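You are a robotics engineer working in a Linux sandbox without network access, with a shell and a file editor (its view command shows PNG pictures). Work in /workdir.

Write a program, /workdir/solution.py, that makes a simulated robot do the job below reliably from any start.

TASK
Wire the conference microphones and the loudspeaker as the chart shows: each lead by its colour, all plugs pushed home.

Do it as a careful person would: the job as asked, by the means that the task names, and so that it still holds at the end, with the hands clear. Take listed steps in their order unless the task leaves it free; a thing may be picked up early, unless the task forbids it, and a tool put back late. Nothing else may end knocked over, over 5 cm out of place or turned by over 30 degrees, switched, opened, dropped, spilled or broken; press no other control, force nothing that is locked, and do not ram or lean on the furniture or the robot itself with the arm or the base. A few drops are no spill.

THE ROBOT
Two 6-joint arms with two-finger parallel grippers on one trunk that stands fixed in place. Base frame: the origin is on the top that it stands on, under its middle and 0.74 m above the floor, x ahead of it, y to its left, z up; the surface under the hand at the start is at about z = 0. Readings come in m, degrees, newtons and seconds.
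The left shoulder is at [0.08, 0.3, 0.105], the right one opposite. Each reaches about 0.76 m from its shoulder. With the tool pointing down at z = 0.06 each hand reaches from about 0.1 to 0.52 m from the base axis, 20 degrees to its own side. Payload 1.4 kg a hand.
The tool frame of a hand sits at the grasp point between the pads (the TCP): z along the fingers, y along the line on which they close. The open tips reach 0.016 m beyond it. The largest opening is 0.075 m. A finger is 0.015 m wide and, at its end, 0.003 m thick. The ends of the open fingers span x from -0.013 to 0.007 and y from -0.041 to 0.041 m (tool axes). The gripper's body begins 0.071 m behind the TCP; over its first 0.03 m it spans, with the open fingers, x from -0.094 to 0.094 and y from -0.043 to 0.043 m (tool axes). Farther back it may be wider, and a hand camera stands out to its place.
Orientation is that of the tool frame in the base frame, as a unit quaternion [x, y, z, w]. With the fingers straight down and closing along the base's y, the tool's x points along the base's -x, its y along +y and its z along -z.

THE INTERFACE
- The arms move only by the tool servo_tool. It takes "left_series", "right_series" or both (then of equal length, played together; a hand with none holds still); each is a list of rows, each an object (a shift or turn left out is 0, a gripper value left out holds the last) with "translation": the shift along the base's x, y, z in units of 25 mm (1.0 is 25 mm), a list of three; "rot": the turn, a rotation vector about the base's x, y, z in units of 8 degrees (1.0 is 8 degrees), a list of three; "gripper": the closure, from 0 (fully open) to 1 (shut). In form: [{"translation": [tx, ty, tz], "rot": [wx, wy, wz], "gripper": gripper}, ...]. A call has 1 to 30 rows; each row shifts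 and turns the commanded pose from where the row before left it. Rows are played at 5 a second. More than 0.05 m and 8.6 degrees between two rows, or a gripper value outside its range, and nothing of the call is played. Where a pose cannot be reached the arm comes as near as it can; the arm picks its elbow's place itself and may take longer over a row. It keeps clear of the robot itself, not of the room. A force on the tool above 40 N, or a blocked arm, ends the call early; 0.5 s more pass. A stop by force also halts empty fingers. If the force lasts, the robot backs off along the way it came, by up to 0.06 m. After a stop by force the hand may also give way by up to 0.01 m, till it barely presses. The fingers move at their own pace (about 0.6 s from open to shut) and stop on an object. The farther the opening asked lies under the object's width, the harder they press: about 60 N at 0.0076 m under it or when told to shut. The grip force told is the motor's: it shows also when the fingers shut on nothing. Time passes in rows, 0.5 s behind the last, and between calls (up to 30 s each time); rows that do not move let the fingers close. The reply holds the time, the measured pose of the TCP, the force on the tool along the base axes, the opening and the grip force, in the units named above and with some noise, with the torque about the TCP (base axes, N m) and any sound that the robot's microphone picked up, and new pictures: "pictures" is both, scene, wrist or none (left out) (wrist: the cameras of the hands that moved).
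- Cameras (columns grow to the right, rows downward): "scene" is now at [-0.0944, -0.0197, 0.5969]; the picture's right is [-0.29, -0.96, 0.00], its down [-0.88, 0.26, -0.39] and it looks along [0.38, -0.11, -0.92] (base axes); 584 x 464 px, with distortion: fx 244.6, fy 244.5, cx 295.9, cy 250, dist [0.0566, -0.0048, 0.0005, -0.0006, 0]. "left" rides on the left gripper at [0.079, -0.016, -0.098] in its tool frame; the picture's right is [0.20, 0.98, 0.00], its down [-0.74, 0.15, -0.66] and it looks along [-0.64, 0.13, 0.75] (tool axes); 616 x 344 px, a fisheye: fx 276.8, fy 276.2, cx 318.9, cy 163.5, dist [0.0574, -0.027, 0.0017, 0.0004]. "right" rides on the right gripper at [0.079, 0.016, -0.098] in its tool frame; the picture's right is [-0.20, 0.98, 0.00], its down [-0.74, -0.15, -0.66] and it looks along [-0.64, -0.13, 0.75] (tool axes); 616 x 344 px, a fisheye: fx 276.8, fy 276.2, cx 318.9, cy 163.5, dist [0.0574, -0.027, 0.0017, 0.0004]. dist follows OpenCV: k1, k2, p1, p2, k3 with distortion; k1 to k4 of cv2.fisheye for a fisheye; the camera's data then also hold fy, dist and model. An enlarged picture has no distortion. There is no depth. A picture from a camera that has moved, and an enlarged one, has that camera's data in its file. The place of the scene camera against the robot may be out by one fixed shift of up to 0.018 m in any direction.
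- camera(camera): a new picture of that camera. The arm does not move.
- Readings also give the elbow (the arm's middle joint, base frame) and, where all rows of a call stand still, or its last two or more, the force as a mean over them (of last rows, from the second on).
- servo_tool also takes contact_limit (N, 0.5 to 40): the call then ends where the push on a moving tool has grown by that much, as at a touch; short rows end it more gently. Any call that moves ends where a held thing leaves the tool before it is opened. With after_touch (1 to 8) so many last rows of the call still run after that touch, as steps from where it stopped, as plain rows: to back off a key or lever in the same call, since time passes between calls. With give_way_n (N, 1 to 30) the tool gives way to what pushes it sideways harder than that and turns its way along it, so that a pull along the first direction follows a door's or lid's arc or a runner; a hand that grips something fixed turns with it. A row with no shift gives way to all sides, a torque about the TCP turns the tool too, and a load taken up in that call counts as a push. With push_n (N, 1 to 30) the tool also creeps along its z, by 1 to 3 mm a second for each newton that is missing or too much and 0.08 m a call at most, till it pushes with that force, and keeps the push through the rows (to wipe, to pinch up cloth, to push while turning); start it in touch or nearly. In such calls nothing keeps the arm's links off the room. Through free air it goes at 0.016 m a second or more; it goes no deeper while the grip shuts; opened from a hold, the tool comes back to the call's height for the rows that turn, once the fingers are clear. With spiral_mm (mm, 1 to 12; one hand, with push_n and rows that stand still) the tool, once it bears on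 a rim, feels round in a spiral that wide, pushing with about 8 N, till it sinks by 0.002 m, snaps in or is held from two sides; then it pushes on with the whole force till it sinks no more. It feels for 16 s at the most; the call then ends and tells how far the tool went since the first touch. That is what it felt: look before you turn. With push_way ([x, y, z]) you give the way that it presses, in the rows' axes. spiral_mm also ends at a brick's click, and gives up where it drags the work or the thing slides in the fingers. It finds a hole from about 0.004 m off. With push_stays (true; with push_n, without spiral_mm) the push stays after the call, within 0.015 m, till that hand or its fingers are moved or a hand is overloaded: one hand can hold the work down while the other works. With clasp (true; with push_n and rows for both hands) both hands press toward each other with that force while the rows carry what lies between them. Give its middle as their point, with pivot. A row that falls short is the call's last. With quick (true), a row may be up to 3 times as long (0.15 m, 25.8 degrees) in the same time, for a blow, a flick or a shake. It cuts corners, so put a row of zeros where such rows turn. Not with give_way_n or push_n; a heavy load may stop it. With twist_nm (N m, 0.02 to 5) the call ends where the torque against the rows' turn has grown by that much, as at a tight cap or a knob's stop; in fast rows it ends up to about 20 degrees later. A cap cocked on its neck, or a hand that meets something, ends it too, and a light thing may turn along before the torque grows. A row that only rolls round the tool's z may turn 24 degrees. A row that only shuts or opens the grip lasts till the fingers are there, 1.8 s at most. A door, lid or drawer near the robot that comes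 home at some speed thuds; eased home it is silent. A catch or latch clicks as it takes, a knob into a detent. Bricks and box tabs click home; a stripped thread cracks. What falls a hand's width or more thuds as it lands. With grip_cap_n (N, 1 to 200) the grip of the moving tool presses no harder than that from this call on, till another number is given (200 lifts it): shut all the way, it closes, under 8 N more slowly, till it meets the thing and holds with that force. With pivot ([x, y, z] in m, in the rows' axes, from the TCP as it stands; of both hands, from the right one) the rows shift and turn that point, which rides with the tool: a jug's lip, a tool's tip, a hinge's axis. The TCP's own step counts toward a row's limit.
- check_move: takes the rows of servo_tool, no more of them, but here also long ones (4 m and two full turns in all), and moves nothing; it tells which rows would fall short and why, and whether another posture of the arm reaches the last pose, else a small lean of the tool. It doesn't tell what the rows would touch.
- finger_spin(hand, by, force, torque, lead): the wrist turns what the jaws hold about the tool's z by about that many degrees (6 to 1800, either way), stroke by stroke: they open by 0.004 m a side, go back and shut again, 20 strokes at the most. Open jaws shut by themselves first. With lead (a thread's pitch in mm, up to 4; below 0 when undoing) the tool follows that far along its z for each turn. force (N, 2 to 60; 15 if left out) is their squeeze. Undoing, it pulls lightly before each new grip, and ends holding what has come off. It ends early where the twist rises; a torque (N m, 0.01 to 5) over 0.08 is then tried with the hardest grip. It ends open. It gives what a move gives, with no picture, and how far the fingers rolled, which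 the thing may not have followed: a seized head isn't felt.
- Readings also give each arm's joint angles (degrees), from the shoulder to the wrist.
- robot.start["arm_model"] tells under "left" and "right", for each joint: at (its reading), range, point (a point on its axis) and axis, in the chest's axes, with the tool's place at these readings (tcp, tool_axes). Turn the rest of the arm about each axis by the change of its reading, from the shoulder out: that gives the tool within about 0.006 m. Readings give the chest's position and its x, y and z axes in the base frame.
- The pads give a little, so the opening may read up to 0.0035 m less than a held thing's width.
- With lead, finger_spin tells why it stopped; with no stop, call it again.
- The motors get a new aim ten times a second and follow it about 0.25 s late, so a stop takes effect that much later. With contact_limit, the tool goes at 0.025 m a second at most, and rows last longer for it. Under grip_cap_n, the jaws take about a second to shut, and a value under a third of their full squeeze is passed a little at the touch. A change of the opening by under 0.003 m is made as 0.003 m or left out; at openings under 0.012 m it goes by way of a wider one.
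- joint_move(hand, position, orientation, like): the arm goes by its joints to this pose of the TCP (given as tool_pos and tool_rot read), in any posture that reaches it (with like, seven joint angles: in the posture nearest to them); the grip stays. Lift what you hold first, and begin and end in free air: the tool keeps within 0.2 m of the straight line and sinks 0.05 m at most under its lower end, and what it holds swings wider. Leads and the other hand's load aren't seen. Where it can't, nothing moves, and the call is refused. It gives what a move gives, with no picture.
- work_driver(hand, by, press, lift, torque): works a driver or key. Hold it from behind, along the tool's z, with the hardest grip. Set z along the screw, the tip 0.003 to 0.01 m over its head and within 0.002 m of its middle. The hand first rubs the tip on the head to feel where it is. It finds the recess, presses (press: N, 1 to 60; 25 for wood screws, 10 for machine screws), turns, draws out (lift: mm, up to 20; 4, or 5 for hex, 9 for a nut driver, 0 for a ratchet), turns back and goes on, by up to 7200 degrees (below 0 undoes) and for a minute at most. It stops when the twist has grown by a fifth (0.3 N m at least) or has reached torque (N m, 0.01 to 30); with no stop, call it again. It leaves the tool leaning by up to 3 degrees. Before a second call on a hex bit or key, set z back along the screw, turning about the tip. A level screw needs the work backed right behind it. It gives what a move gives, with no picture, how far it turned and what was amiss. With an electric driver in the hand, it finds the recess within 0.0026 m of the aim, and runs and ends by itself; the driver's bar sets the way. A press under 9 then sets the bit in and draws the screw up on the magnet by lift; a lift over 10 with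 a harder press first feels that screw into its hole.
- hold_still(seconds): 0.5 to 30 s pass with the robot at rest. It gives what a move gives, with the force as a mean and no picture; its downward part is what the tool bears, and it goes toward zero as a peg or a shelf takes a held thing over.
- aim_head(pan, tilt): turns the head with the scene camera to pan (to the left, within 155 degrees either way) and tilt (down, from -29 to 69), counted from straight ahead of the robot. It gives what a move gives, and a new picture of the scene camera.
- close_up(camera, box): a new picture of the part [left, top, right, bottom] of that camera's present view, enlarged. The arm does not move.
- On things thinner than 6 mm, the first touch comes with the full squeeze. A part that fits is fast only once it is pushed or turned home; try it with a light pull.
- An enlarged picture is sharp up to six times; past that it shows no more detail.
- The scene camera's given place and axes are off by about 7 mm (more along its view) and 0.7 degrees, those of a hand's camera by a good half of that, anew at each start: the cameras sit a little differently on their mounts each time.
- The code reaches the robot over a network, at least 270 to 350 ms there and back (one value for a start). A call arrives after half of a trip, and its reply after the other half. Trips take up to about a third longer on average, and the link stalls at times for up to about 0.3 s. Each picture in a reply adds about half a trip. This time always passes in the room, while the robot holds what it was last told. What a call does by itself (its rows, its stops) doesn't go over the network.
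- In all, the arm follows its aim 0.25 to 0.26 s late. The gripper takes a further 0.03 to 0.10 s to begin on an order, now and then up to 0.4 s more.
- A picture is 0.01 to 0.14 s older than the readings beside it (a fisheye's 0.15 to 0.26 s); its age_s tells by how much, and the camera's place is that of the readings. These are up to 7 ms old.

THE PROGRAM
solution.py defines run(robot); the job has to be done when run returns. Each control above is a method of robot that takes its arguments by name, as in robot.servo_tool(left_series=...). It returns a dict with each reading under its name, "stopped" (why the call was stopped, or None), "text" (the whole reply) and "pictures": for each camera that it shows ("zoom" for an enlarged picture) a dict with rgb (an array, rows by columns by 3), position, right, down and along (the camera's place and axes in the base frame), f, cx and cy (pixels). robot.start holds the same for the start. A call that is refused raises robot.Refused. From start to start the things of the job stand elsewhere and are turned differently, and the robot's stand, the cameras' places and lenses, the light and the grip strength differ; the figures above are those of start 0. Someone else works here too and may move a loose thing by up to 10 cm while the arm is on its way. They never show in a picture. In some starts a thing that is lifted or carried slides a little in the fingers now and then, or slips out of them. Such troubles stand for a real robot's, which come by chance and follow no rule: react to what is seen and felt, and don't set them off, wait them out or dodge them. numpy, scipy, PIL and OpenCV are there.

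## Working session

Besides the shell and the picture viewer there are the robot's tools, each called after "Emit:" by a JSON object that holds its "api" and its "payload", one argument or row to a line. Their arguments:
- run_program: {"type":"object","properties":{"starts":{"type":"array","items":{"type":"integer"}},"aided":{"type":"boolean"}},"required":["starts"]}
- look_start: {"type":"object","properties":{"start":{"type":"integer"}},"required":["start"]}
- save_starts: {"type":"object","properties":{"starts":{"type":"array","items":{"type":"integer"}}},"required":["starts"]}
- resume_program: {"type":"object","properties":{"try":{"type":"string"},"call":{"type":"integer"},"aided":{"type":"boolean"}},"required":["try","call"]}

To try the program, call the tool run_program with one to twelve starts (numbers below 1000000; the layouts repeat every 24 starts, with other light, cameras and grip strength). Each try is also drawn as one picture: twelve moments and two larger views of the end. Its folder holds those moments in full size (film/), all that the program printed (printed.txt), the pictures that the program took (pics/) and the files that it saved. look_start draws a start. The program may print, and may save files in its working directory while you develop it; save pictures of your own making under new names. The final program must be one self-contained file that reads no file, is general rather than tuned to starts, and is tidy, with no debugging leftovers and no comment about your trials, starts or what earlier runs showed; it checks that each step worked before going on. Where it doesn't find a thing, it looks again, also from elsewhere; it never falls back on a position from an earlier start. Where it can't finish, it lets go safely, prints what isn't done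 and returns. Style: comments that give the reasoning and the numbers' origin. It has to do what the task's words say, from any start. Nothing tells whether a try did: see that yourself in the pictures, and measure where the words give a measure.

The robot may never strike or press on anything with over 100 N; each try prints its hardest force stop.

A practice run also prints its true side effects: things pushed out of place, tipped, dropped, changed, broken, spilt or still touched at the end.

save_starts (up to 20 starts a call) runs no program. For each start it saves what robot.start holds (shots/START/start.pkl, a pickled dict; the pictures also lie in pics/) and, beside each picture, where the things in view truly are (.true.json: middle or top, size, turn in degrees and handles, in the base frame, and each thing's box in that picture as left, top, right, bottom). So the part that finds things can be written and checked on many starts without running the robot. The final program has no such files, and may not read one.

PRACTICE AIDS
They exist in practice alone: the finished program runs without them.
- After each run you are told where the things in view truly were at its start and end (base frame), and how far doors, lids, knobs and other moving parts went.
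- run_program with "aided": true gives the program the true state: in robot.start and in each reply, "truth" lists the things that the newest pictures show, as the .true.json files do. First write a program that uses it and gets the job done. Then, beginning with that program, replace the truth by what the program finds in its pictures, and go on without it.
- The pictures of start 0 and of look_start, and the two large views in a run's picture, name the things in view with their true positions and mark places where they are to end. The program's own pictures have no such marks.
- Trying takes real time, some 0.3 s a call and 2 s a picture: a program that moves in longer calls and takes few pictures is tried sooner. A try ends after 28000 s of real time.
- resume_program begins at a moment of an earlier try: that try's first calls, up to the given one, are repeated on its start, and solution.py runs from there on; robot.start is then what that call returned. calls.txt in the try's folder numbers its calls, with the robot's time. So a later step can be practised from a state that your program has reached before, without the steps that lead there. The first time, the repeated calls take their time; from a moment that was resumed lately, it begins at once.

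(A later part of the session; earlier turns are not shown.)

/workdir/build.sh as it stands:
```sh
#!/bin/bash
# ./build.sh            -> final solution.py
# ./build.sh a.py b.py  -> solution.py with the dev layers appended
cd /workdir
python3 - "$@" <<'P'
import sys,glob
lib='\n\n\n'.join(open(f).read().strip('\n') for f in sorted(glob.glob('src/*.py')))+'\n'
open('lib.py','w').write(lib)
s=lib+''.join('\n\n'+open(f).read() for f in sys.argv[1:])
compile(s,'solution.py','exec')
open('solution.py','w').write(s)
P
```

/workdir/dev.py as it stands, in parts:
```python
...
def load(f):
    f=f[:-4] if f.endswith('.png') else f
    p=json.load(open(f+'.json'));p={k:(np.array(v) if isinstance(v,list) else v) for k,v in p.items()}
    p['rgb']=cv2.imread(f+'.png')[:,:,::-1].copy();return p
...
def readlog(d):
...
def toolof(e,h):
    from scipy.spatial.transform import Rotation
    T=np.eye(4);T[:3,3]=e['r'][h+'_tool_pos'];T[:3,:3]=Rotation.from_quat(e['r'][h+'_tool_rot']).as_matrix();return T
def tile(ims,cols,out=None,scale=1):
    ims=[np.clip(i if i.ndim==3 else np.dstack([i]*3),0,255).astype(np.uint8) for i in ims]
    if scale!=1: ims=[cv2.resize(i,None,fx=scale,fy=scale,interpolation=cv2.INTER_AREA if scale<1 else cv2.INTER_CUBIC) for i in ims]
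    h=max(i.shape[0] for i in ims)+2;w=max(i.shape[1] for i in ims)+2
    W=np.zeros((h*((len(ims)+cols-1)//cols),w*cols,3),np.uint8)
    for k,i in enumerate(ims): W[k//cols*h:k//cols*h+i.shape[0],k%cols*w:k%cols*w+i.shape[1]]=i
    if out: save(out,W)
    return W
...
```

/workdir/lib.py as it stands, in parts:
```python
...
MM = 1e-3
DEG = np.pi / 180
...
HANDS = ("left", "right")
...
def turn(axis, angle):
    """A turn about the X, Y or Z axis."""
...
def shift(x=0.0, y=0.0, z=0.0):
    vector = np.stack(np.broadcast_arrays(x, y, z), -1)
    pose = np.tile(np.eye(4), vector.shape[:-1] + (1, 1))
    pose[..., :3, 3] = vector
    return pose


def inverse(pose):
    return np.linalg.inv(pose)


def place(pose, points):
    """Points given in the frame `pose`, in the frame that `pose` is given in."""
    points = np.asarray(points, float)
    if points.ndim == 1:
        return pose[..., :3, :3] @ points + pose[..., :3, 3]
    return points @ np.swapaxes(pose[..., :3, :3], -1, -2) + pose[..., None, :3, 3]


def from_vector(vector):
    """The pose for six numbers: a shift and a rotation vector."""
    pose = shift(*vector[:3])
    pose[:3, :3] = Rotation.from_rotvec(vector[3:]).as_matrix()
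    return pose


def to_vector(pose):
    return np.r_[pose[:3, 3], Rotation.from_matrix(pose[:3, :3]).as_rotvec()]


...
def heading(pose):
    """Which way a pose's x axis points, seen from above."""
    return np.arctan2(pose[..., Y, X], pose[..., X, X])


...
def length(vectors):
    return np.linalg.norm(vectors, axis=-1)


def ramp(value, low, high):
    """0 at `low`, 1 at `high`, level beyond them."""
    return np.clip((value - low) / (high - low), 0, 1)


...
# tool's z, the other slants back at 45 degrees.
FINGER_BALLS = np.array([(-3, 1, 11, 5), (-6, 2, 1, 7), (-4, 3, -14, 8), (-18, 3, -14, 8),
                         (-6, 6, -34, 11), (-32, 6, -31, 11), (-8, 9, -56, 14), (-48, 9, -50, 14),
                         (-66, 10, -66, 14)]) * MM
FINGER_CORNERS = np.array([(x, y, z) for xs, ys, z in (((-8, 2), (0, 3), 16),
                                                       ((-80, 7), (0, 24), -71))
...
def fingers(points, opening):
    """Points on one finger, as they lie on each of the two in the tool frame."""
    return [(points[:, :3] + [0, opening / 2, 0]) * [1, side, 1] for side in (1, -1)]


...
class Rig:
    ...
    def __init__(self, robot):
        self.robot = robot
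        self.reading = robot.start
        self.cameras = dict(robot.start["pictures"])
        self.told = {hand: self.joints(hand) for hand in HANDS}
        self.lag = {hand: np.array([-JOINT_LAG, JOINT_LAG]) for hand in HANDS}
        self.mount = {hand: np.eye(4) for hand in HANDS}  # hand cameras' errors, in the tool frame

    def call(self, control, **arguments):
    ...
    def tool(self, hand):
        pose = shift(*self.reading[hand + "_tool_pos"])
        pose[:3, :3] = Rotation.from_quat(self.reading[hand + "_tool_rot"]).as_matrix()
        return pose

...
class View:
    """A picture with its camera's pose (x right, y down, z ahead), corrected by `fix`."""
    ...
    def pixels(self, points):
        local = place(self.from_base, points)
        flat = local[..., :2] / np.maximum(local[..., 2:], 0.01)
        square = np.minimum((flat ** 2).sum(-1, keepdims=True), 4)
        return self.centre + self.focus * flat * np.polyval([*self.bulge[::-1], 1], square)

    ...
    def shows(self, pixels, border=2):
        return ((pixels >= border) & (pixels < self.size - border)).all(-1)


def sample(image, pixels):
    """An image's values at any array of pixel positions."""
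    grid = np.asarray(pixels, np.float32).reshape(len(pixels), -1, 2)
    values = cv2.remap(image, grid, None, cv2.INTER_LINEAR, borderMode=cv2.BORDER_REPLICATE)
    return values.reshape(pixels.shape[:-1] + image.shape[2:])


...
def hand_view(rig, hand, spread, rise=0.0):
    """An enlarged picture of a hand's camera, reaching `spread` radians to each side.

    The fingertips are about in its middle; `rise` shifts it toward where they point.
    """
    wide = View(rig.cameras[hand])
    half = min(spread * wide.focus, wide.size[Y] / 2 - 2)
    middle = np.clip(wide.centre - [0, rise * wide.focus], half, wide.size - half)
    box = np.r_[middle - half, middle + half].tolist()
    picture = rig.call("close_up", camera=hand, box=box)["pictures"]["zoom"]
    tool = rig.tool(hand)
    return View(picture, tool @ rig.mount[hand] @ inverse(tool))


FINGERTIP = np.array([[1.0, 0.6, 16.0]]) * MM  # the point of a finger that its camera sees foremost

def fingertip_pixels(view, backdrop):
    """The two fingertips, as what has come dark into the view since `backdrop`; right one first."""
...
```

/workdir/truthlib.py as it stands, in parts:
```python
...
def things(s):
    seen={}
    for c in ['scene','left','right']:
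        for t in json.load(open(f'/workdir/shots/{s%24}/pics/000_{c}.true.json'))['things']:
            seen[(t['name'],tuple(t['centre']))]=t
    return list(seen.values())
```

Emit:
{"api": "run_program", "payload": {
  "starts": [23,22,8,14]
}}

```text
start 23: the program ran to its end; ended at 22 s after 15 calls; force stops 0; side effects: none; picture: runs/013_start23/film.png
truly, at the start (base frame, m): white lead middle [0.479, 0.446, 0.003]; white plug middle [0.537, 0.366, 0.008], turned -165.0 degrees; white plug middle [0.467, 0.348, 0.008], turned -165.0 degrees; red lead middle [0.331, 0.301, 0.003]; red plug middle [0.422, 0.269, 0.008], turned -131.0 degrees; red plug middle [0.375, 0.215, 0.008], turned -131.0 degrees; blue lead middle [0.2, 0.129, 0.003]; blue plug middle [0.291, 0.096, 0.008], turned -131.0 degrees; blue plug middle [0.243, 0.042, 0.008], turned -131.0 degrees; yellow lead middle [0.086, 0.016, 0.003]; yellow plug middle [0.183, 0.014, 0.008], turned -113.0 degrees; yellow plug middle [0.154, -0.052, 0.008], turned -113.0 degrees; clerk microphone middle [0.232, -0.159, 0.115], turned -144.0 degrees; control unit middle [0.561, 0.189, 0.021], turned -135.0 degrees; guest microphone middle [0.325, -0.041, 0.115], turned -131.0 degrees; chair microphone middle [0.433, 0.062, 0.115], turned -135.0 degrees
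truly, at the end (base frame, m): white lead middle [0.479, 0.446, 0.003]; white plug middle [0.537, 0.366, 0.008], turned -165.0 degrees; white plug middle [0.467, 0.348, 0.008], turned -165.0 degrees; red lead middle [0.331, 0.301, 0.003]; red plug middle [0.422, 0.269, 0.008], turned -131.0 degrees; red plug middle [0.375, 0.215, 0.008], turned -131.0 degrees; blue lead middle [0.2, 0.129, 0.003]; blue plug middle [0.291, 0.096, 0.008], turned -131.0 degrees; blue plug middle [0.243, 0.042, 0.008], turned -131.0 degrees; yellow lead middle [0.086, 0.016, 0.003]; yellow plug middle [0.183, 0.014, 0.008], turned -113.0 degrees; yellow plug middle [0.154, -0.052, 0.008], turned -113.0 degrees; clerk microphone middle [0.232, -0.159, 0.115], turned -144.0 degrees; guest microphone middle [0.325, -0.041, 0.115], turned -131.0 degrees; wiring chart middle [0.574, -0.051, 0.133], turned -135.0 degrees; chair microphone middle [0.433, 0.062, 0.115], turned -135.0 degrees

start 22: the program ran to its end; ended at 21 s after 15 calls; force stops 0; side effects: none; picture: runs/013_start22/film.png
truly, at the start (base frame, m): white lead middle [0.222, 0.251, 0.004]; white plug middle [0.318, 0.262, 0.008], turned -105.0 degrees; white plug middle [0.301, 0.188, 0.007], turned -109.0 degrees; red lead middle [0.247, 0.133, 0.003]; red plug middle [0.343, 0.146, 0.008], turned -104.0 degrees; red plug middle [0.326, 0.076, 0.008], turned -104.0 degrees; blue lead middle [0.189, -0.105, 0.003]; blue plug middle [0.283, -0.086, 0.008], turned -100.0 degrees; blue plug middle [0.271, -0.157, 0.008], turned -100.0 degrees; yellow lead middle [0.233, -0.386, 0.003]; yellow plug middle [0.324, -0.354, 0.008], turned -93.0 degrees; yellow plug middle [0.321, -0.426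, 0.008], turned -93.0 degrees; loudspeaker middle [0.462, 0.244, 0.076], turned -88.0 degrees; guest microphone middle [0.454, -0.252, 0.115], turned -87.0 degrees; clerk microphone middle [0.463, -0.41, 0.115], turned -90.0 degrees; control unit middle [0.46, 0.082, 0.021], turned -91.0 degrees
truly, at the end (base frame, m): white lead middle [0.222, 0.251, 0.004]; white plug middle [0.318, 0.262, 0.008], turned -105.0 degrees; white plug middle [0.301, 0.188, 0.007], turned -109.0 degrees; red lead middle [0.247, 0.133, 0.003]; red plug middle [0.343, 0.146, 0.008], turned -104.0 degrees; red plug middle [0.326, 0.076, 0.008], turned -104.0 degrees; blue lead middle [0.189, -0.105, 0.003]; blue plug middle [0.283, -0.086, 0.008], turned -100.0 degrees; blue plug middle [0.271, -0.157, 0.008], turned -100.0 degrees; yellow lead middle [0.233, -0.386, 0.003]; yellow plug middle [0.324, -0.354, 0.008], turned -93.0 degrees; yellow plug middle [0.321, -0.426, 0.008], turned -93.0 degrees; loudspeaker middle [0.462, 0.244, 0.076], turned -88.0 degrees; guest microphone middle [0.454, -0.252, 0.115], turned -87.0 degrees; clerk microphone middle [0.463, -0.41, 0.115], turned -90.0 degrees; chair microphone middle [0.463, -0.1, 0.115], turned -90.0 degrees

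start 8: the program ran to its end; ended at 22 s after 15 calls; force stops 0; side effects: none; picture: runs/013_start8/film.png
truly, at the start (base frame, m): white lead middle [0.199, 0.259, 0.003]; white plug middle [0.295, 0.289, 0.008], turned -93.0 degrees; white plug middle [0.286, 0.22, 0.008], turned -93.0 degrees; red lead middle [0.206, 0.115, 0.003]; red plug middle [0.301, 0.138, 0.008], turned -98.0 degrees; red plug middle [0.288, 0.067, 0.008], turned -98.0 degrees; blue lead middle [0.21, -0.177, 0.003]; blue plug middle [0.266, -0.098, 0.008], turned -57.0 degrees; blue plug middle [0.305, -0.158, 0.008], turned -59.0 degrees; yellow lead middle [0.166, -0.253, 0.004]; yellow plug middle [0.262, -0.247, 0.008], turned -109.0 degrees; yellow plug middle [0.24, -0.316, 0.008], turned -107.0 degrees; loudspeaker middle [0.476, 0.295, 0.076], turned -83.0 degrees; clerk microphone middle [0.46, -0.35, 0.115], turned -101.0 degrees; control unit middle [0.463, 0.13, 0.021], turned -90.0 degrees; guest microphone middle [0.463, -0.2, 0.115], turned -90.0 degrees
truly, at the end (base frame, m): white lead middle [0.199, 0.259, 0.003]; white plug middle [0.295, 0.289, 0.008], turned -93.0 degrees; white plug middle [0.286, 0.22, 0.008], turned -93.0 degrees; red lead middle [0.206, 0.115, 0.003]; red plug middle [0.301, 0.138, 0.008], turned -98.0 degrees; red plug middle [0.288, 0.067, 0.008], turned -98.0 degrees; blue lead middle [0.21, -0.177, 0.003]; blue plug middle [0.266, -0.098, 0.008], turned -57.0 degrees; blue plug middle [0.305, -0.158, 0.008], turned -59.0 degrees; yellow lead middle [0.166, -0.253, 0.004]; yellow plug middle [0.262, -0.247, 0.008], turned -109.0 degrees; yellow plug middle [0.24, -0.316, 0.008], turned -107.0 degrees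; loudspeaker middle [0.476, 0.295, 0.076], turned -83.0 degrees; clerk microphone middle [0.46, -0.35, 0.115], turned -101.0 degrees; guest microphone middle [0.463, -0.2, 0.115], turned -90.0 degrees; control unit middle [0.463, 0.13, 0.021], turned -90.0 degrees

start 14: the program ran to its end; ended at 21 s after 15 calls; force stops 0; side effects: none; picture: runs/013_start14/film.png
truly, at the start (base frame, m): white lead middle [0.195, 0.192, 0.003]; white plug middle [0.281, 0.239, 0.008], turned -83.0 degrees; white plug middle [0.289, 0.167, 0.008], turned -83.0 degrees; red lead middle [0.239, 0.032, 0.003]; red plug middle [0.331, 0.064, 0.008], turned -93.0 degrees; red plug middle [0.327, -0.008, 0.008], turned -93.0 degrees; blue lead middle [0.24, -0.241, 0.003]; blue plug middle [0.311, -0.179, 0.008], turned -65.0 degrees; blue plug middle [0.341, -0.245, 0.008], turned -65.0 degrees; yellow lead middle [0.172, -0.331, 0.003]; yellow plug middle [0.268, -0.32, 0.008], turned -106.0 degrees; yellow plug middle [0.249, -0.389, 0.008], turned -106.0 degrees; loudspeaker middle [0.459, 0.253, 0.076], turned -93.0 degrees; guest microphone middle [0.463, -0.25, 0.115], turned -90.0 degrees; clerk microphone middle [0.475, -0.41, 0.115], turned -104.0 degrees; control unit middle [0.464, 0.075, 0.021], turned -91.0 degrees
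truly, at the end (base frame, m): white lead middle [0.195, 0.192, 0.003]; white plug middle [0.281, 0.239, 0.008], turned -83.0 degrees; white plug middle [0.289, 0.167, 0.008], turned -83.0 degrees; red lead middle [0.239, 0.032, 0.003]; red plug middle [0.331, 0.064, 0.008], turned -93.0 degrees; red plug middle [0.327, -0.008, 0.008], turned -93.0 degrees; blue lead middle [0.24, -0.241, 0.003]; blue plug middle [0.311, -0.179, 0.008], turned -65.0 degrees; blue plug middle [0.341, -0.245, 0.008], turned -65.0 degrees; yellow lead middle [0.172, -0.331, 0.003]; yellow plug middle [0.268, -0.32, 0.008], turned -106.0 degrees; yellow plug middle [0.249, -0.389, 0.008], turned -106.0 degrees; loudspeaker middle [0.459, 0.253, 0.076], turned -93.0 degrees; guest microphone middle [0.463, -0.25, 0.115], turned -90.0 degrees; clerk microphone middle [0.475, -0.41, 0.115], turned -104.0 degrees; chair microphone middle [0.457, -0.093, 0.115], turned -88.0 degrees
```

```bash
cd /workdir; python3 - <<'E'
from dev import *
from lib import *
ims=[];ALL=[]
for d in sorted(glob.glob('runs/013_*')):
    L=[e for e in readlog(d) if e['name']=='close_up']
    for k in (0,3):
        h=L[k]['k']['camera'];V=[View(load(e['file'])) for e in L[k:k+3]]
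        S=[(v,toolof(e,h),e['r'][h+'_opening'],fingertip_pixels(v,V[0])) for v,e in zip(V[1:],L[k+1:k+3])]
        for s in S:
            im=s[0].rgb.copy()
            if s[3] is not None:
                for t in s[3]: cv2.circle(im,tuple(int(a) for a in t),4,(255,0,0),-1)
            ims.append(im)
        if all(s[3] is not None for s in S): ALL.append(S)
    ims.append(load(sorted(glob.glob(d+'/pics/*scene.png'))[-1])['rgb'])
tile(ims,5,'v/a.png',.42)
for S in ALL:
    def mis(x):
        tip=FINGERTIP+[0,x[6],0]
        return np.r_[np.ravel([v.pixels(place(T@inverse(from_vector(x[:6])),np.vstack(fingers(tip,o))))-t for v,T,o,t in S]),x[:3]/.004,x[3:6]/.007]
    r=least_squares(mis,np.zeros(7),x_scale=MM);print(r.x*[1e3,1e3,1e3,57,57,57,1e3],r.fun[:8])
E
```

```text
[-5.5  4.1  7.4  0.1 -0.  -0.3  1.2] [ 0.2 -0.   0.7  0.6 -0.1 -0.5 -0.8 -0.2]
[-7.8  2.2  0.2 -0.2 -0.   0.3  1.1] [-0.3  0.1 -0.1 -0.3  0.5  0.6  0.  -0.3]
[-4.3 -0.2 -1.3 -0.1 -0.  -0.   1.1] [ 0.4  0.5  0.5  0.1 -0.4 -0.8 -0.6  0.2]
[-6.4 -0.4 -1.4 -0.  -0.  -0.   1.1] [ 0.2  0.1  0.4  0.1 -0.2 -0.1 -0.4  0. ]
[-6.9 -1.9 -0.9 -0.  -0.   0.1  1. ] [-0.5  0.3 -0.3  0.3  0.6  0.1  0.2 -0.6]
[ 0.8 -2.2 -6.5  0.2  0.  -0.3  0.9] [-0.  -0.  -0.6  0.5  0.1 -0.7  0.5  0.2]
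[-15.7  -2.   18.6  -5.   -0.    3.6  -0.3] [ 10.1  -7.9   8.3 -23.3 -10.1   9.4  -8.5  21.6]
```

View /workdir/v/a.png

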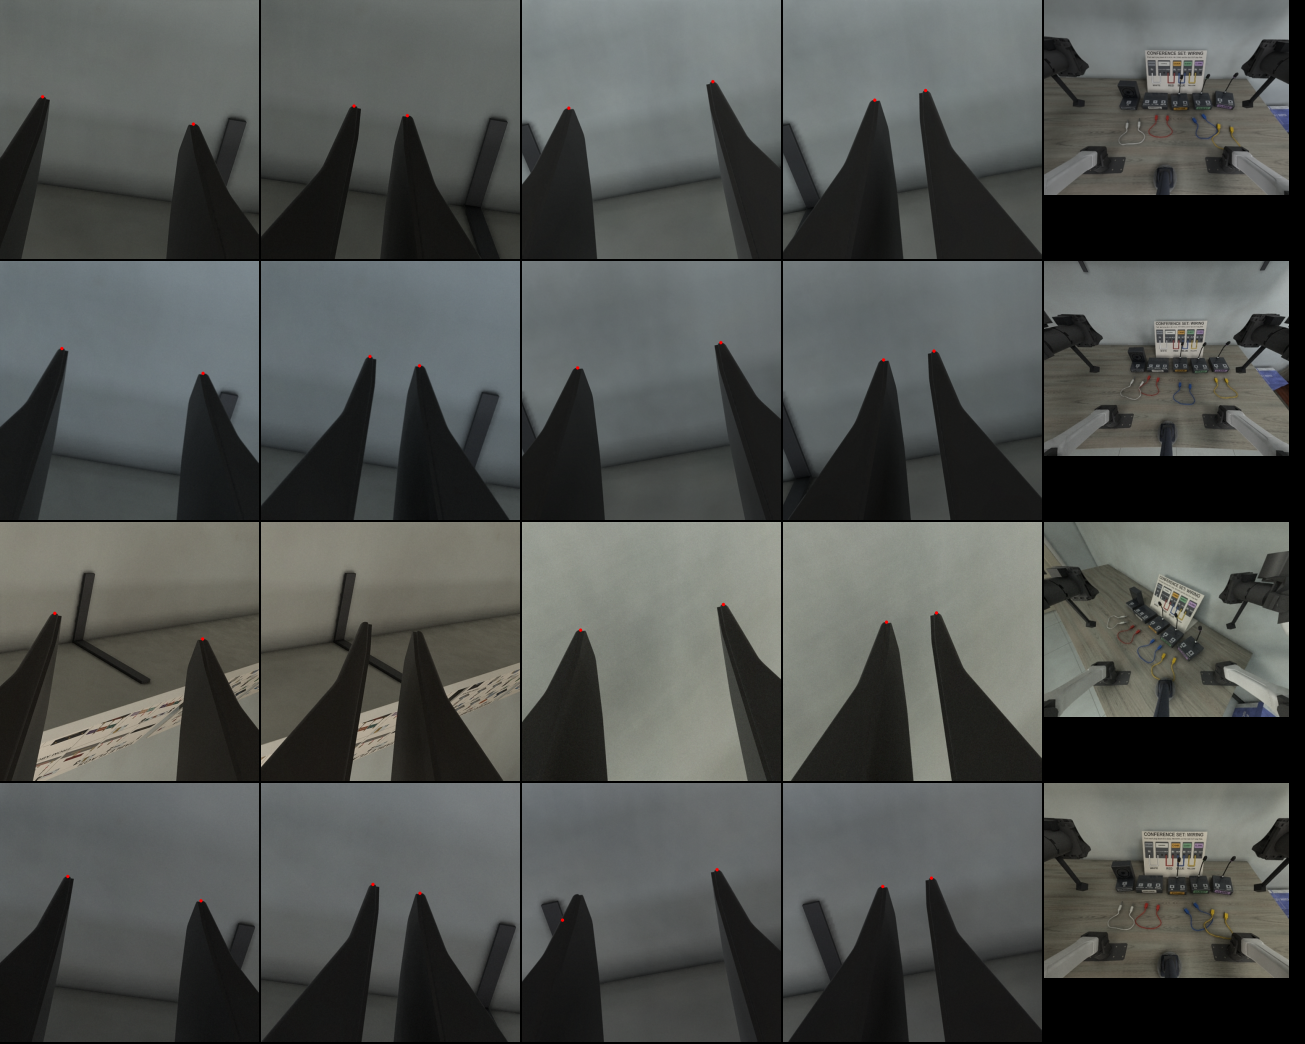

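```bash
cd /workdir; python3 - <<'E'
import re
p='src/30_view.py';s=open(p).read()
s=s.replace('''    tool = rig.tool(hand)
    return View(picture, tool @ rig.mount[hand] @ inverse(tool))''','''    return View(picture, rig.tool(hand) @ rig.mount[hand] @ inverse(View(picture).pose))''')
s=s.replace("[[1.0, 0.6, 16.0]]","[[4.5, 1.7, 16.0]]")
open(p,'w').write(s)
p='src/20_rig.py';s=open(p).read()
s=s.replace('''        self.mount = {hand: np.eye(4) for hand in HANDS}  # hand cameras' errors, in the tool frame
''','''        self.mount = {hand: inverse(self.tool(hand)) @ View(self.cameras[hand]).pose
                      for hand in HANDS}  # the hand cameras' poses in their tool frames
''')
open(p,'w').write(s)
p='src/10_arm.py';s=open(p).read()
s=s.replace("[(-3, 1, 11, 5), (-6, 2, 1, 7), (-4, 3, -14, 8), (-18, 3, -14, 8),","[(0, 1, 11, 5), (-3, 2, 1, 7), (-1, 3, -14, 8), (-16, 3, -14, 8),").replace("((-8, 2), (0, 3), 16)","((-5, 5), (0, 3), 16)")
open(p,'w').write(s)
E
cat > src/40_fit.py <<'E'
# ------------------------------------------------------------------------------------------------
# Finding a known shape's pose by laying its outline on the edges in a picture
# ------------------------------------------------------------------------------------------------

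@dataclass
class Fit:
    pose: np.ndarray
    support: float  # the share of the visible outline that lies on a fitting edge


def hidden(view, points, solids):
    """Which points lie behind one of some convex solids, each given by its corners."""
    result = np.zeros(len(points), bool)
    for corners in solids:
        faces = ConvexHull(corners).equations
        at_eye = faces[:, :3] @ view.eye + faces[:, 3]
        change = (points - view.eye) @ faces[:, :3].T
        crossing = -at_eye / np.where(change == 0, 1e-12, change)
        enters = np.where(change < 0, crossing, 0).max(1)
        leaves = np.where(change >= 0, crossing, 1).min(1)
        result |= enters < leaves
    return result


def along_loop(view, pose, loop, spacing=0.8 * MM):
    """Evenly spaced points round a convex loop, and their outward directions in the picture."""
    loop = np.vstack([loop, loop[:1]])
    pixels = view.pixels(place(pose, loop))
    sides = np.diff(pixels, axis=0)
    ends = np.r_[0, np.cumsum(length(sides))]
    marks = np.arange(0.1, ends[-1], max(spacing * view.scale(pose[:3, 3]), 1.5))
    side = np.searchsorted(ends, marks) - 1
    normals = sides[side, ::-1] * [1, -1] / length(sides[side])[:, None]
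    normals *= np.sign(((pixels[side] - pixels.mean(0)) * normals).sum())
    return np.column_stack([np.interp(marks, ends, column) for column in loop.T]), normals


def find_edges(view, pixels, normals, reach, contrast):
    """The best edge across each outline point, and whether there is one.

    `contrast` rates, from 0 to 1, whether the colours inside and outside suit the shape.
    """
    side = 3  # pixels from an edge at which its blur has died away
    steps = np.arange(-reach - side - 1, reach + side + 2)
    across = pixels[:, None] + steps[:, None] * normals[:, None]
    along = normals[:, None, ::-1] * [1, -1]
    colours = np.mean([sample(view.rgb, across + k * along) for k in (-1.5, 0, 1.5)], 0)
    slope = length(ndimage.gaussian_filter1d(colours, 1.0, axis=1, order=1))[:, side:-side]
    colours = ndimage.gaussian_filter1d(colours, 0.8, axis=1)
    suits = contrast(colours[:, :-2 * side], colours[:, 2 * side:])
    steps = steps[side:-side]
    merit = np.sqrt(slope) * suits * (1 - 0.4 * (steps / reach) ** 2)
    best, each = merit[:, 1:-1].argmax(1) + 1, np.arange(len(pixels))
    before, at, after = (slope[each, best + k] for k in (-1, 0, 1))
    fraction = np.clip((after - before) / np.maximum(4 * at - 2 * before - 2 * after, 0.1), -1, 1)
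    found = (suits[each, best] > 0.3) & (at > 1.5)
    return pixels + (steps[best] + fraction)[:, None] * normals, found


def fit_outline(view, shape, guess, doubt, reach, covers=(), expected=None):
    """Move a shape from `guess` until its outline lies on edges, sought up to `reach` metres off.

    `doubt` says how far (three shifts in mm, three turns in degrees, in the shape's own axes) the
    pose may be from what is `expected`; it settles what the picture leaves open.  `covers` are
    solids that may hide parts of the outline.
    """
    expected = guess if expected is None else expected
    doubt = np.array(doubt) * np.repeat([MM, DEG], 3)
    vector = to_vector(inverse(expected) @ guess)
    scale = view.scale(guess[:3, 3])
    close = max(1.0, 0.3 * MM * scale)
    for span in np.geomspace(max(reach * scale, 3 * close), 3 * close, 5):
        pose = expected @ from_vector(vector)
        points, normals = shape.outline(view, pose)
        pixels = view.pixels(place(pose, points))
        seen = view.shows(pixels) & ~hidden(view, place(pose, points), covers)
        if seen.sum() < 20:
            return Fit(guess, 0.0)
        edges, found = find_edges(view, pixels[seen], normals[seen], int(span), shape.contrast)
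        points, normals, edges = points[seen][found], normals[seen][found], edges[found]

        def misses(trial):
            pixels = view.pixels(place(expected @ from_vector(trial), points))
            return ((pixels - edges) * normals).sum(1)

        for _ in range(3):  # Gauss-Newton, with stray edges weighed down
            miss = misses(vector)
            slopes = np.column_stack([misses(vector + step) - miss for step in 1e-5 * np.eye(6)])
            slopes /= 1e-5
            scatter = span / 3
            weights = 1 / (scatter ** 2 + miss ** 2) * (np.abs(miss) < span)
            vector = vector - np.linalg.solve((slopes.T * weights) @ slopes + np.diag(doubt ** -2),
                                              (slopes.T * weights) @ miss + vector / doubt ** 2)
    return Fit(expected @ from_vector(vector), np.sum(np.abs(misses(vector)) < close) / seen.sum())


# ------------------------------------------------------------------------------------------------
# The plugs.  A plug's frame sits in the middle of its body: x toward the nose, y across its wide
# face.  The sizes (mm) were measured in enlarged pictures and with the gripper.
# ------------------------------------------------------------------------------------------------

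def block(back, front, width, height, rounding=0.0):
    """The corners of a box with rounded edges, in metres."""
    half = np.array([front - back, width, height]) / 2
    bulge = np.array([v for v in itertools.product(range(3), repeat=3) if 2 in v], float)
    corner = np.unique(half - rounding + rounding * bulge / length(bulge)[:, None], axis=0)
    signs = np.array(list(itertools.product((-1, 1), repeat=3)))
    return ((signs[:, None] * corner).reshape(-1, 3) + [(front + back) / 2, 0, 0]) * MM


def turned_part(*rings):
    """The corners of a round part, from its (x, radius) pairs, in metres."""
    angles = np.linspace(0, 2 * np.pi, 24, endpoint=False)
    return np.array([(x, r * np.cos(a), r * np.sin(a)) for x, r in rings for a in angles]) * MM


def tint(rgb, colour):
    """From 0 to 1, how surely a pixel has a colour, whatever the light's strength.

    The grey room comes to about 0.1 on these measures under the strongest colour casts.
    """
    r, g, b = np.moveaxis(rgb / (rgb.sum(-1, keepdims=True) + 15), -1, 0)
    if colour == "red":
        return ramp(r - g, 0.18, 0.32)
    if colour == "blue":
        return ramp(b - r, 0.16, 0.28)
    if colour == "yellow":
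        return ramp(np.minimum(r, g) - b, 0.12, 0.22)
    return 1 - ramp(np.ptp([r, g, b], axis=0), 0.12, 0.2)


class Plug:
    """The shape of a lead's plugs: a round jack on the white lead, flat ones on the others."""

    def __init__(self, colour):
        self.colour = colour
        self.is_round = colour == "white"
        if self.is_round:
            self.body = turned_part((-13.5, 5.5), (-10.5, 7.5), (13.5, 7.5))
            self.nose = turned_part((13.5, 3.175), (40.5, 3.175), (43.5, 1.0))
        else:
            self.body = block(-14, 14, 17, 15, 1.5)
            self.nose = block(14, 26, 11.7, 8)
        self.boot = turned_part((-26, 3.0), (-14, 4.5))
        self.face, self.tip = self.body[:, X].max(), self.nose[:, X].max()

    def outline(self, view, pose):
        """The outline of body and boot; the grey nose only hides some of it."""
        parts = [self.body, self.boot, self.nose]
        pixels = [view.pixels(place(pose, part)).astype(np.float32) for part in parts]
        hulls = [cv2.convexHull(each, returnPoints=False)[:, 0] for each in pixels]
        pieces = []
        for k in (0, 1):
            points, normals = along_loop(view, pose, parts[k][hulls[k]])
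            outside = view.pixels(place(pose, points)) + 2 * normals
            free = points[:, X] > self.boot[:, X].min() + 0.1 * MM  # the cable goes on from there
            for other in {0, 1, 2} - {k}:
                hull = pixels[other][hulls[other]]
                free &= np.array([cv2.pointPolygonTest(hull, tuple(p), False) < 0
                                  for p in outside], bool)
            pieces.append((points[free], normals[free]))
        return tuple(np.vstack(piece) for piece in zip(*pieces))

    def contrast(self, inside, outside):
        own, beyond = tint(inside, self.colour), tint(outside, self.colour)
        if not self.is_round:
            return own * (1 - beyond)
        # White is told by being lighter than its background, though its shaded side may be darker.
        step = np.log((inside.sum(-1) + 9) / (outside.sum(-1) + 9))
        return own * np.max([1 - beyond, ramp(step, 0, 0.25), 0.5 * ramp(-step, 0, 0.15)], 0)
E
cat > src/50_units.py <<'E'
# ------------------------------------------------------------------------------------------------
# The units.  A unit's frame sits on its top, in the middle of its row of sockets: x toward its
# back, y to the left.  The sizes were measured in enlarged pictures.
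# ------------------------------------------------------------------------------------------------

UNIT_HEIGHT, UNIT_FRONT, UNIT_BACK = 42 * MM, -38 * MM, 92 * MM


def rounded_loop(depth, width, rounding):
    """A level rectangle with round corners; sizes in mm, points in metres."""
    angles = np.add.outer(np.arange(4) * 90, np.linspace(0.01, 89.99, 5)).ravel() * DEG
    circle = np.column_stack([np.cos(angles), np.sin(angles), 0 * angles])
    return (np.sign(circle) * (np.array([depth, width, 0]) / 2 - rounding) + rounding * circle) * MM


PLATE = rounded_loop(26, 28, 3)  # the light grey plate round each socket
FLAT_HOLE, ROUND_HOLE = rounded_loop(13, 9, 0.1), rounded_loop(7.2, 7.2, 3.59)


@dataclass
class Unit:
    name: str
    width: float
    sockets: dict  # name -> (y, whether it is round), from left to right
    pose: np.ndarray = None

    def socket(self, name):
        return self.pose @ shift(y=self.sockets[name][0])

    def outline(self, view, pose):
        """The edges of the light plates, round their rims and round their holes."""
        pieces = []
        for y, is_round in self.sockets.values():
            for loop, outward in ((PLATE, 1), (ROUND_HOLE if is_round else FLAT_HOLE, -1)):
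                points, normals = along_loop(view, pose, loop + [0, y, 0])
                pieces.append((points, outward * normals))
        return tuple(np.vstack(piece) for piece in zip(*pieces))

    @staticmethod
    def contrast(inside, outside):
        darker = ramp(np.log((inside.sum(-1) + 9) / (outside.sum(-1) + 9)), 0.05, 0.4)
        return darker * tint(inside, "white") * tint(outside, "white")


def make_units():
    in_and_out = {"IN": (34 * MM, False), "OUT": (-34 * MM, False)}
    units = [Unit("SPEAKER", 0.11, {"IN": (0.0, True)}),
             Unit("CONTROL", 0.17, {"SPEAKER": (56 * MM, True), "RECORD": (0.0, True),
                                    "MICS": (-56 * MM, False)})]
    units += [Unit(name, 0.12, in_and_out) for name in ("CHAIR", "GUEST", "CLERK")]
    return {unit.name: unit for unit in units}


def grid(xs, ys, zs):
    """All points with these coordinates; a single number adds no dimension."""
    return np.squeeze(np.stack(np.meshgrid(xs, ys, zs, indexing="ij"), -1))


def label_name(rgb, grey):
    """The unit that a label's colour stands for; `grey` is a socket plate in the same light."""
    r, g, b = np.log((rgb + 3) / (grey + 3))
    scores = {"CHAIR": (r - b) / 4, "GUEST": g - (r + b) / 2, "CLERK": min(r, b) - g + 0.05}
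    name = max(scores, key=scores.get)
    if scores[name] > 0.15:
        return name
    return "CONTROL" if g > -0.1 else "SPEAKER"


def plate_likeness(view, frame, xs, ys):
    """For a millimetre grid on a level: how much lighter than hole and surround a plate would be."""
    pixels = view.pixels(place(frame, grid(xs, ys, 0)))
    light = np.log(cv2.GaussianBlur(sample(view.rgb, pixels).sum(-1), (0, 0), 0.8) + 9)

    def ring(radius):
        angles = np.linspace(0, 2 * np.pi, 16, endpoint=False)
        steps = np.rint(radius * np.column_stack([np.cos(angles), np.sin(angles)])).astype(int)
        return np.sort([np.roll(light, step, (0, 1)) for step in steps], 0)

    # The ranks allow for a cable across the plate and for the lettering in front of it.
    likeness = ring(10.5)[3:9].mean(0) - np.maximum(ring(2)[4:].mean(0), ring(21)[9])
    return likeness * view.shows(pixels, 10), light


def find_plates(view, middle, radius):
    """The poses of the free socket plates round a point, each up to quarter turns."""
    steps = np.arange(-radius, radius, MM)
    frame = shift(middle[X], middle[Y], UNIT_HEIGHT)
    likeness, light = plate_likeness(view, frame, steps, steps)
    labels, count = ndimage.label(likeness > 0.3)
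    yaws = np.arange(0, 90, 2) * DEG
    corners = place(turn(Z, yaws), grid([-12, -10, 10, 12], [-12, -10, 10, 12], 0).reshape(-1, 3))
    plates = []
    for spot in ndimage.center_of_mass(likeness, labels, range(1, count + 1)):
        lit = sample(light, (corners[..., :2] + spot)[..., ::-1]).mean(1)
        yaw = np.angle(np.sum(lit * np.exp(4j * yaws))) / 4
        plates.append(frame @ shift(*(np.array(spot) * MM - radius)) @ turn(Z, yaw))
    return plates


def colour_at(view, pose, points):
    return np.median(sample(view.rgb, view.pixels(place(pose, points.reshape(-1, 3)))), 0)


def find_units(view, middle, radius, units):
    """Name -> fit, for the units that have a free socket near a point.

    Each plate is tried as each socket of each unit.  A try is right where the unit's other plates
    and its label are then found in their places.
    """
    label = grid(UNIT_FRONT, np.linspace(-41, 41, 21) * MM, np.linspace(-30, -12, 7) * MM)
    found = {}
    for plate in find_plates(view, middle, radius):
        grey, dark = colour_at(view, plate, 0.7 * PLATE), colour_at(view, plate, 1.3 * PLATE)
        for unit, quarter in itertools.product(units.values(), range(4)):
            for y, _ in unit.sockets.values():
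                pose = plate @ turn(Z, quarter * 90 * DEG) @ shift(y=-y)
                if place(inverse(pose), view.eye)[X] > -0.15:
                    continue  # its front would be turned away
                colour = colour_at(view, pose, label)
                if colour.max() < 1.2 * dark.max() or label_name(colour, grey) != unit.name:
                    continue
                fit = fit_outline(view, unit, pose, (5, 5, 0.01, 0.01, 0.01, 8), 4 * MM)
                ends = place(fit.pose, grid(UNIT_FRONT, [-unit.width / 2, unit.width / 2], 0))
                best = found[unit.name].support if unit.name in found else 0.4
                if view.shows(view.pixels(ends)).all() and fit.support > best:
                    found[unit.name] = fit
    return found
E
cat >> dev.py <<'E'
def drawfit(im,view,shape,pose,col=(0,255,0),k=1,off=(0,0)):
    import lib
    P,n=shape.outline(view,pose)
    for p in (view.pixels(lib.place(pose,P))-off+.5)*k-.5:
        x,y=int(round(p[0])),int(round(p[1]))
        if 0<=x<im.shape[1] and 0<=y<im.shape[0]: im[y,x]=col
def cropfit(view,shape,pose,half=.035,size=300,text='',gain=1.3,more=()):
    c=view.pixels(pose[:3,3]);h=half*view.scale(pose[:3,3]);k=size/(2*h);off=c-h
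    im=cv2.warpAffine(view.rgb,np.array([[k,0,(-off[0]+.5)*k-.5],[0,k,(-off[1]+.5)*k-.5]]),(size,size),flags=cv2.INTER_CUBIC)
    im=np.clip(im*gain,0,255).astype(np.uint8)
    if shape is not None: drawfit(im,view,shape,pose,k=k,off=off)
    for sh,p,col in more: drawfit(im,view,sh,p,col,k=k,off=off)
    cv2.putText(im,text,(2,12),0,.4,(255,255,255));return im
E
./build.sh; cat > t6.py <<'E'
from dev import *
from lib import *
from truthlib import things
import time
NM={'SPEAKER':'loudspeaker','CONTROL':'control unit','CHAIR':'chair microphone','GUEST':'guest microphone','CLERK':'clerk microphone'}
ims=[]
for d in sorted(glob.glob('runs/01[12]_*')):
    V=[View(load(e['file'])) for e in readlog(d) if e['name']=='close_up'][:6]
    U=make_units();F={};t=time.time()
    for v,m in zip(V,itertools.product((.25,.52),(-.34,0,.34))):
        for n,f in find_units(v,m,.26,U).items():
            if n not in F or f.support>F[n][0].support: F[n]=(f,v)
    T={t['name']:t for t in things(int(d.split('start')[1]))}
    print(d,'%.1fs'%(time.time()-t),end=' ')
    for n in U:
        if n not in F: print(n,'MISSING',end='; ');continue
        f,v=F[n];ims.append(cropfit(v,U[n],f.pose,.08,300,n+' %.2f'%f.support))
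        if NM[n] in T: print((place(f.pose,[.027,0,0])-T[NM[n]]['centre'])[:2]*1e3,'%.1f'%(heading(f.pose)/DEG-T[NM[n]]['yaw']-90),end='; ')
    print()
tile(ims[:20],5,'v/a.png')
E
python3 t6.py
```

```text
runs/011_start20 2.4s [-80.6 -56.3] 1.4; [19.5 -9.6] -0.5; [ 17.  -10.9] -0.6; [ 11.5 -12.6] -0.9; 
runs/012_start0 3.4s [23.8 -2.5] -0.2; [23.3 -4.4] 0.5; [23.8 -9.3] -0.0; [ 24.3 -12.7] -0.0; 
runs/012_start11 3.3s [8.5 3.6] 0.6; [ 9.4 -2.4] 0.3; [ -5.7 135.3] 1.1; [ 13.9 -20.7] 0.4; 
runs/012_start15 4.0s [25.8  0.7] 0.3; [27.1 -2.7] 0.7; [ 31.4 -11.9] 0.7; [ 33.8 -17. ] 0.6; 
runs/012_start17 3.3s [ 7.  20.2] -0.9; [ 1.2 14.4] -1.0; [-0.9 13.9] -0.6; [-4. 14.] -0.6; 
runs/012_start22 2.1s [-9.2 -0.6] -0.8; [-10.4   0.1] -0.5; [-11.1  -1.9] -0.3; [-11.6  -3.1] 0.1; 
runs/012_start23 1.7s [31.3 20.2] -0.4; [27.6 17.5] -0.6; [23.9 16. ] -0.8; [21.2 14.6] -0.2; 
runs/012_start3 3.1s [17.6 13.9] -0.4; [15.4  8.9] -0.1; [15.4 -0.9] 0.0; [14.8 -4.8] 0.4; 
runs/012_start7 3.8s [24.5  0.5] -0.2; [25.7 -4.3] 0.1; [ 25.6 -16.3] -0.3; [ 27.8 -22.7] 0.2; 
```

View /workdir/v/a.png

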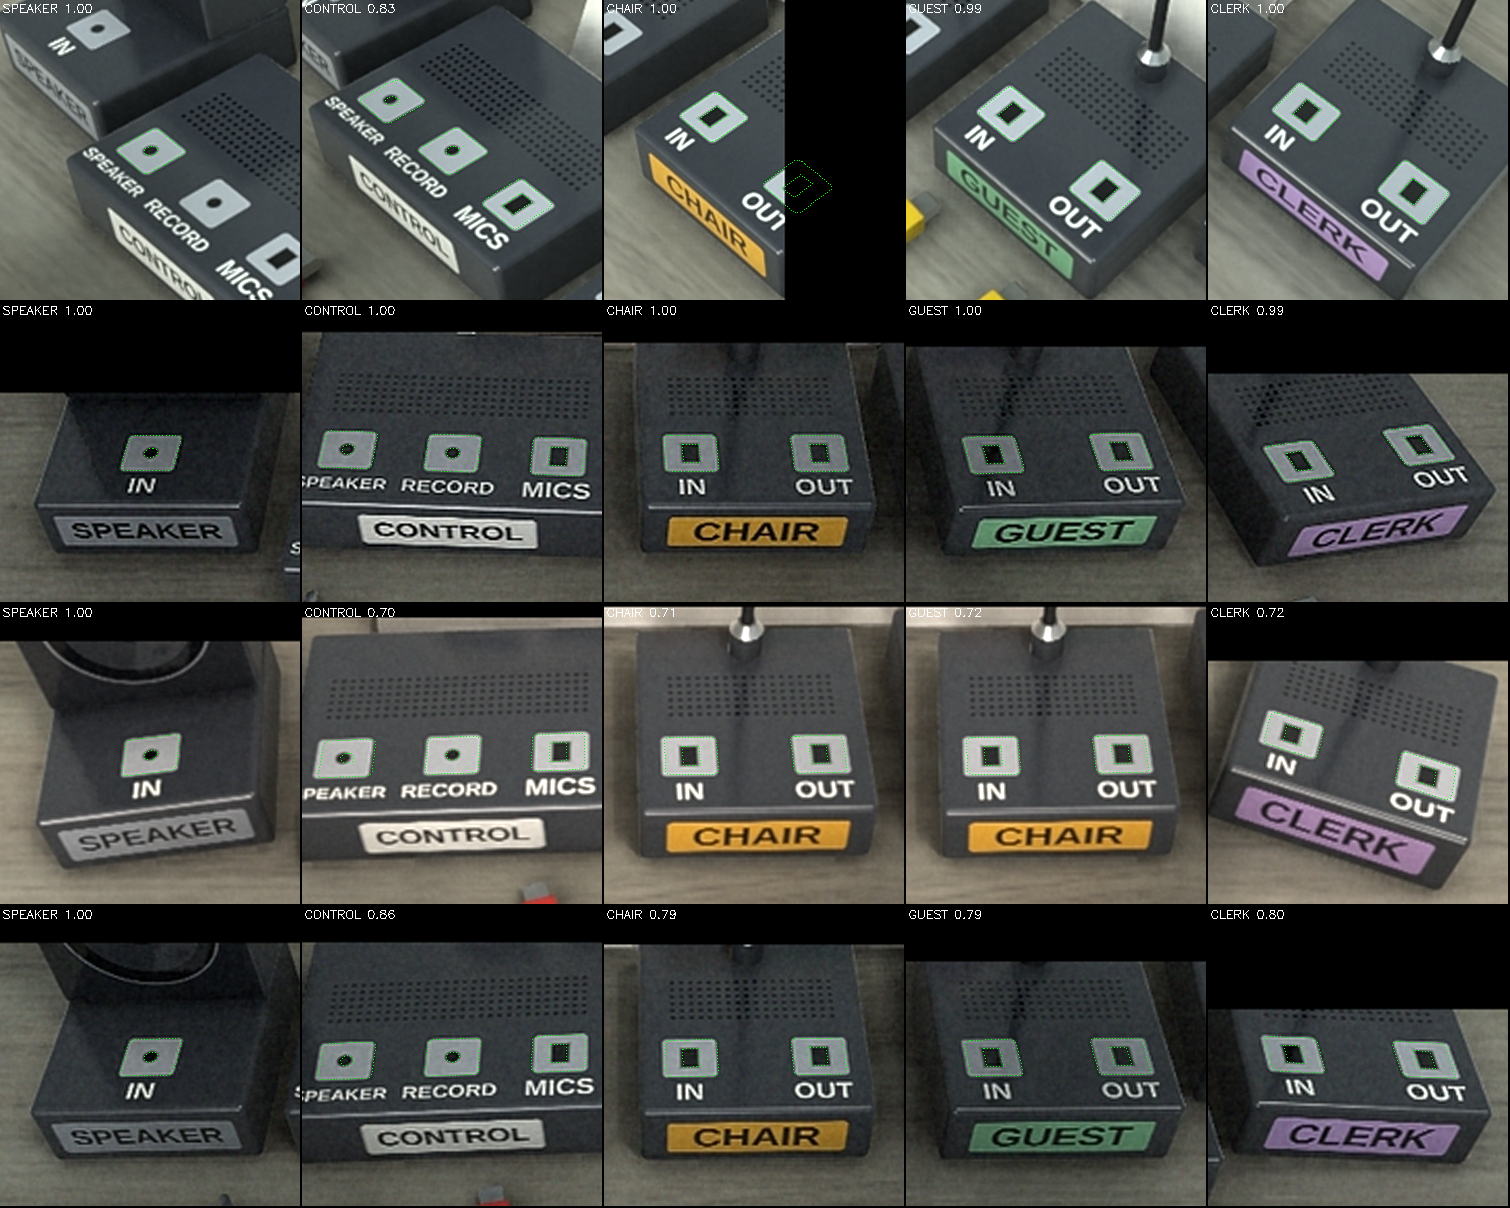

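```bash
cd /workdir; cat > t7.py <<'E'
from dev import *
from lib import *
ims=[]
for d in sorted(glob.glob('runs/01[12]_*')):
    V=[View(load(e['file'])) for e in readlog(d) if e['name']=='close_up'][:6]
    U=make_units()
    f=find_units(V[4],(.5,0),.26,U)['CHAIR'];v=V[4]
    P=place(f.pose,grid(np.arange(.02,-.02,-.0002),np.arange(.055,-.055,-.0002),0))
    im=sample(v.rgb,v.pixels(P))*1.3
    for y in (34,-34):
        for loop in (PLATE,FLAT_HOLE):
            for p in loop: cv2.circle(im,(int(round((.055-p[1]-y*MM)/.0002)),int(round((.02-p[0])/.0002))),1,(0,255,0),-1)
    cv2.putText(im,d[9:]+' %.2f'%f.support,(200,20),0,.5,(255,255,255));ims.append(im)
tile(ims,3,'v/a.png',.9)
E
python3 t7.py
```

```text
Traceback (most recent call last):
  File "/workdir/t7.py", line 7, in <module>
    f=find_units(V[4],(.5,0),.26,U)['CHAIR'];v=V[4]
      ~~~~~~~~~~~~~~~~~~~~~~~~~~~~~^^^^^^^^^
KeyError: 'CHAIR'
```

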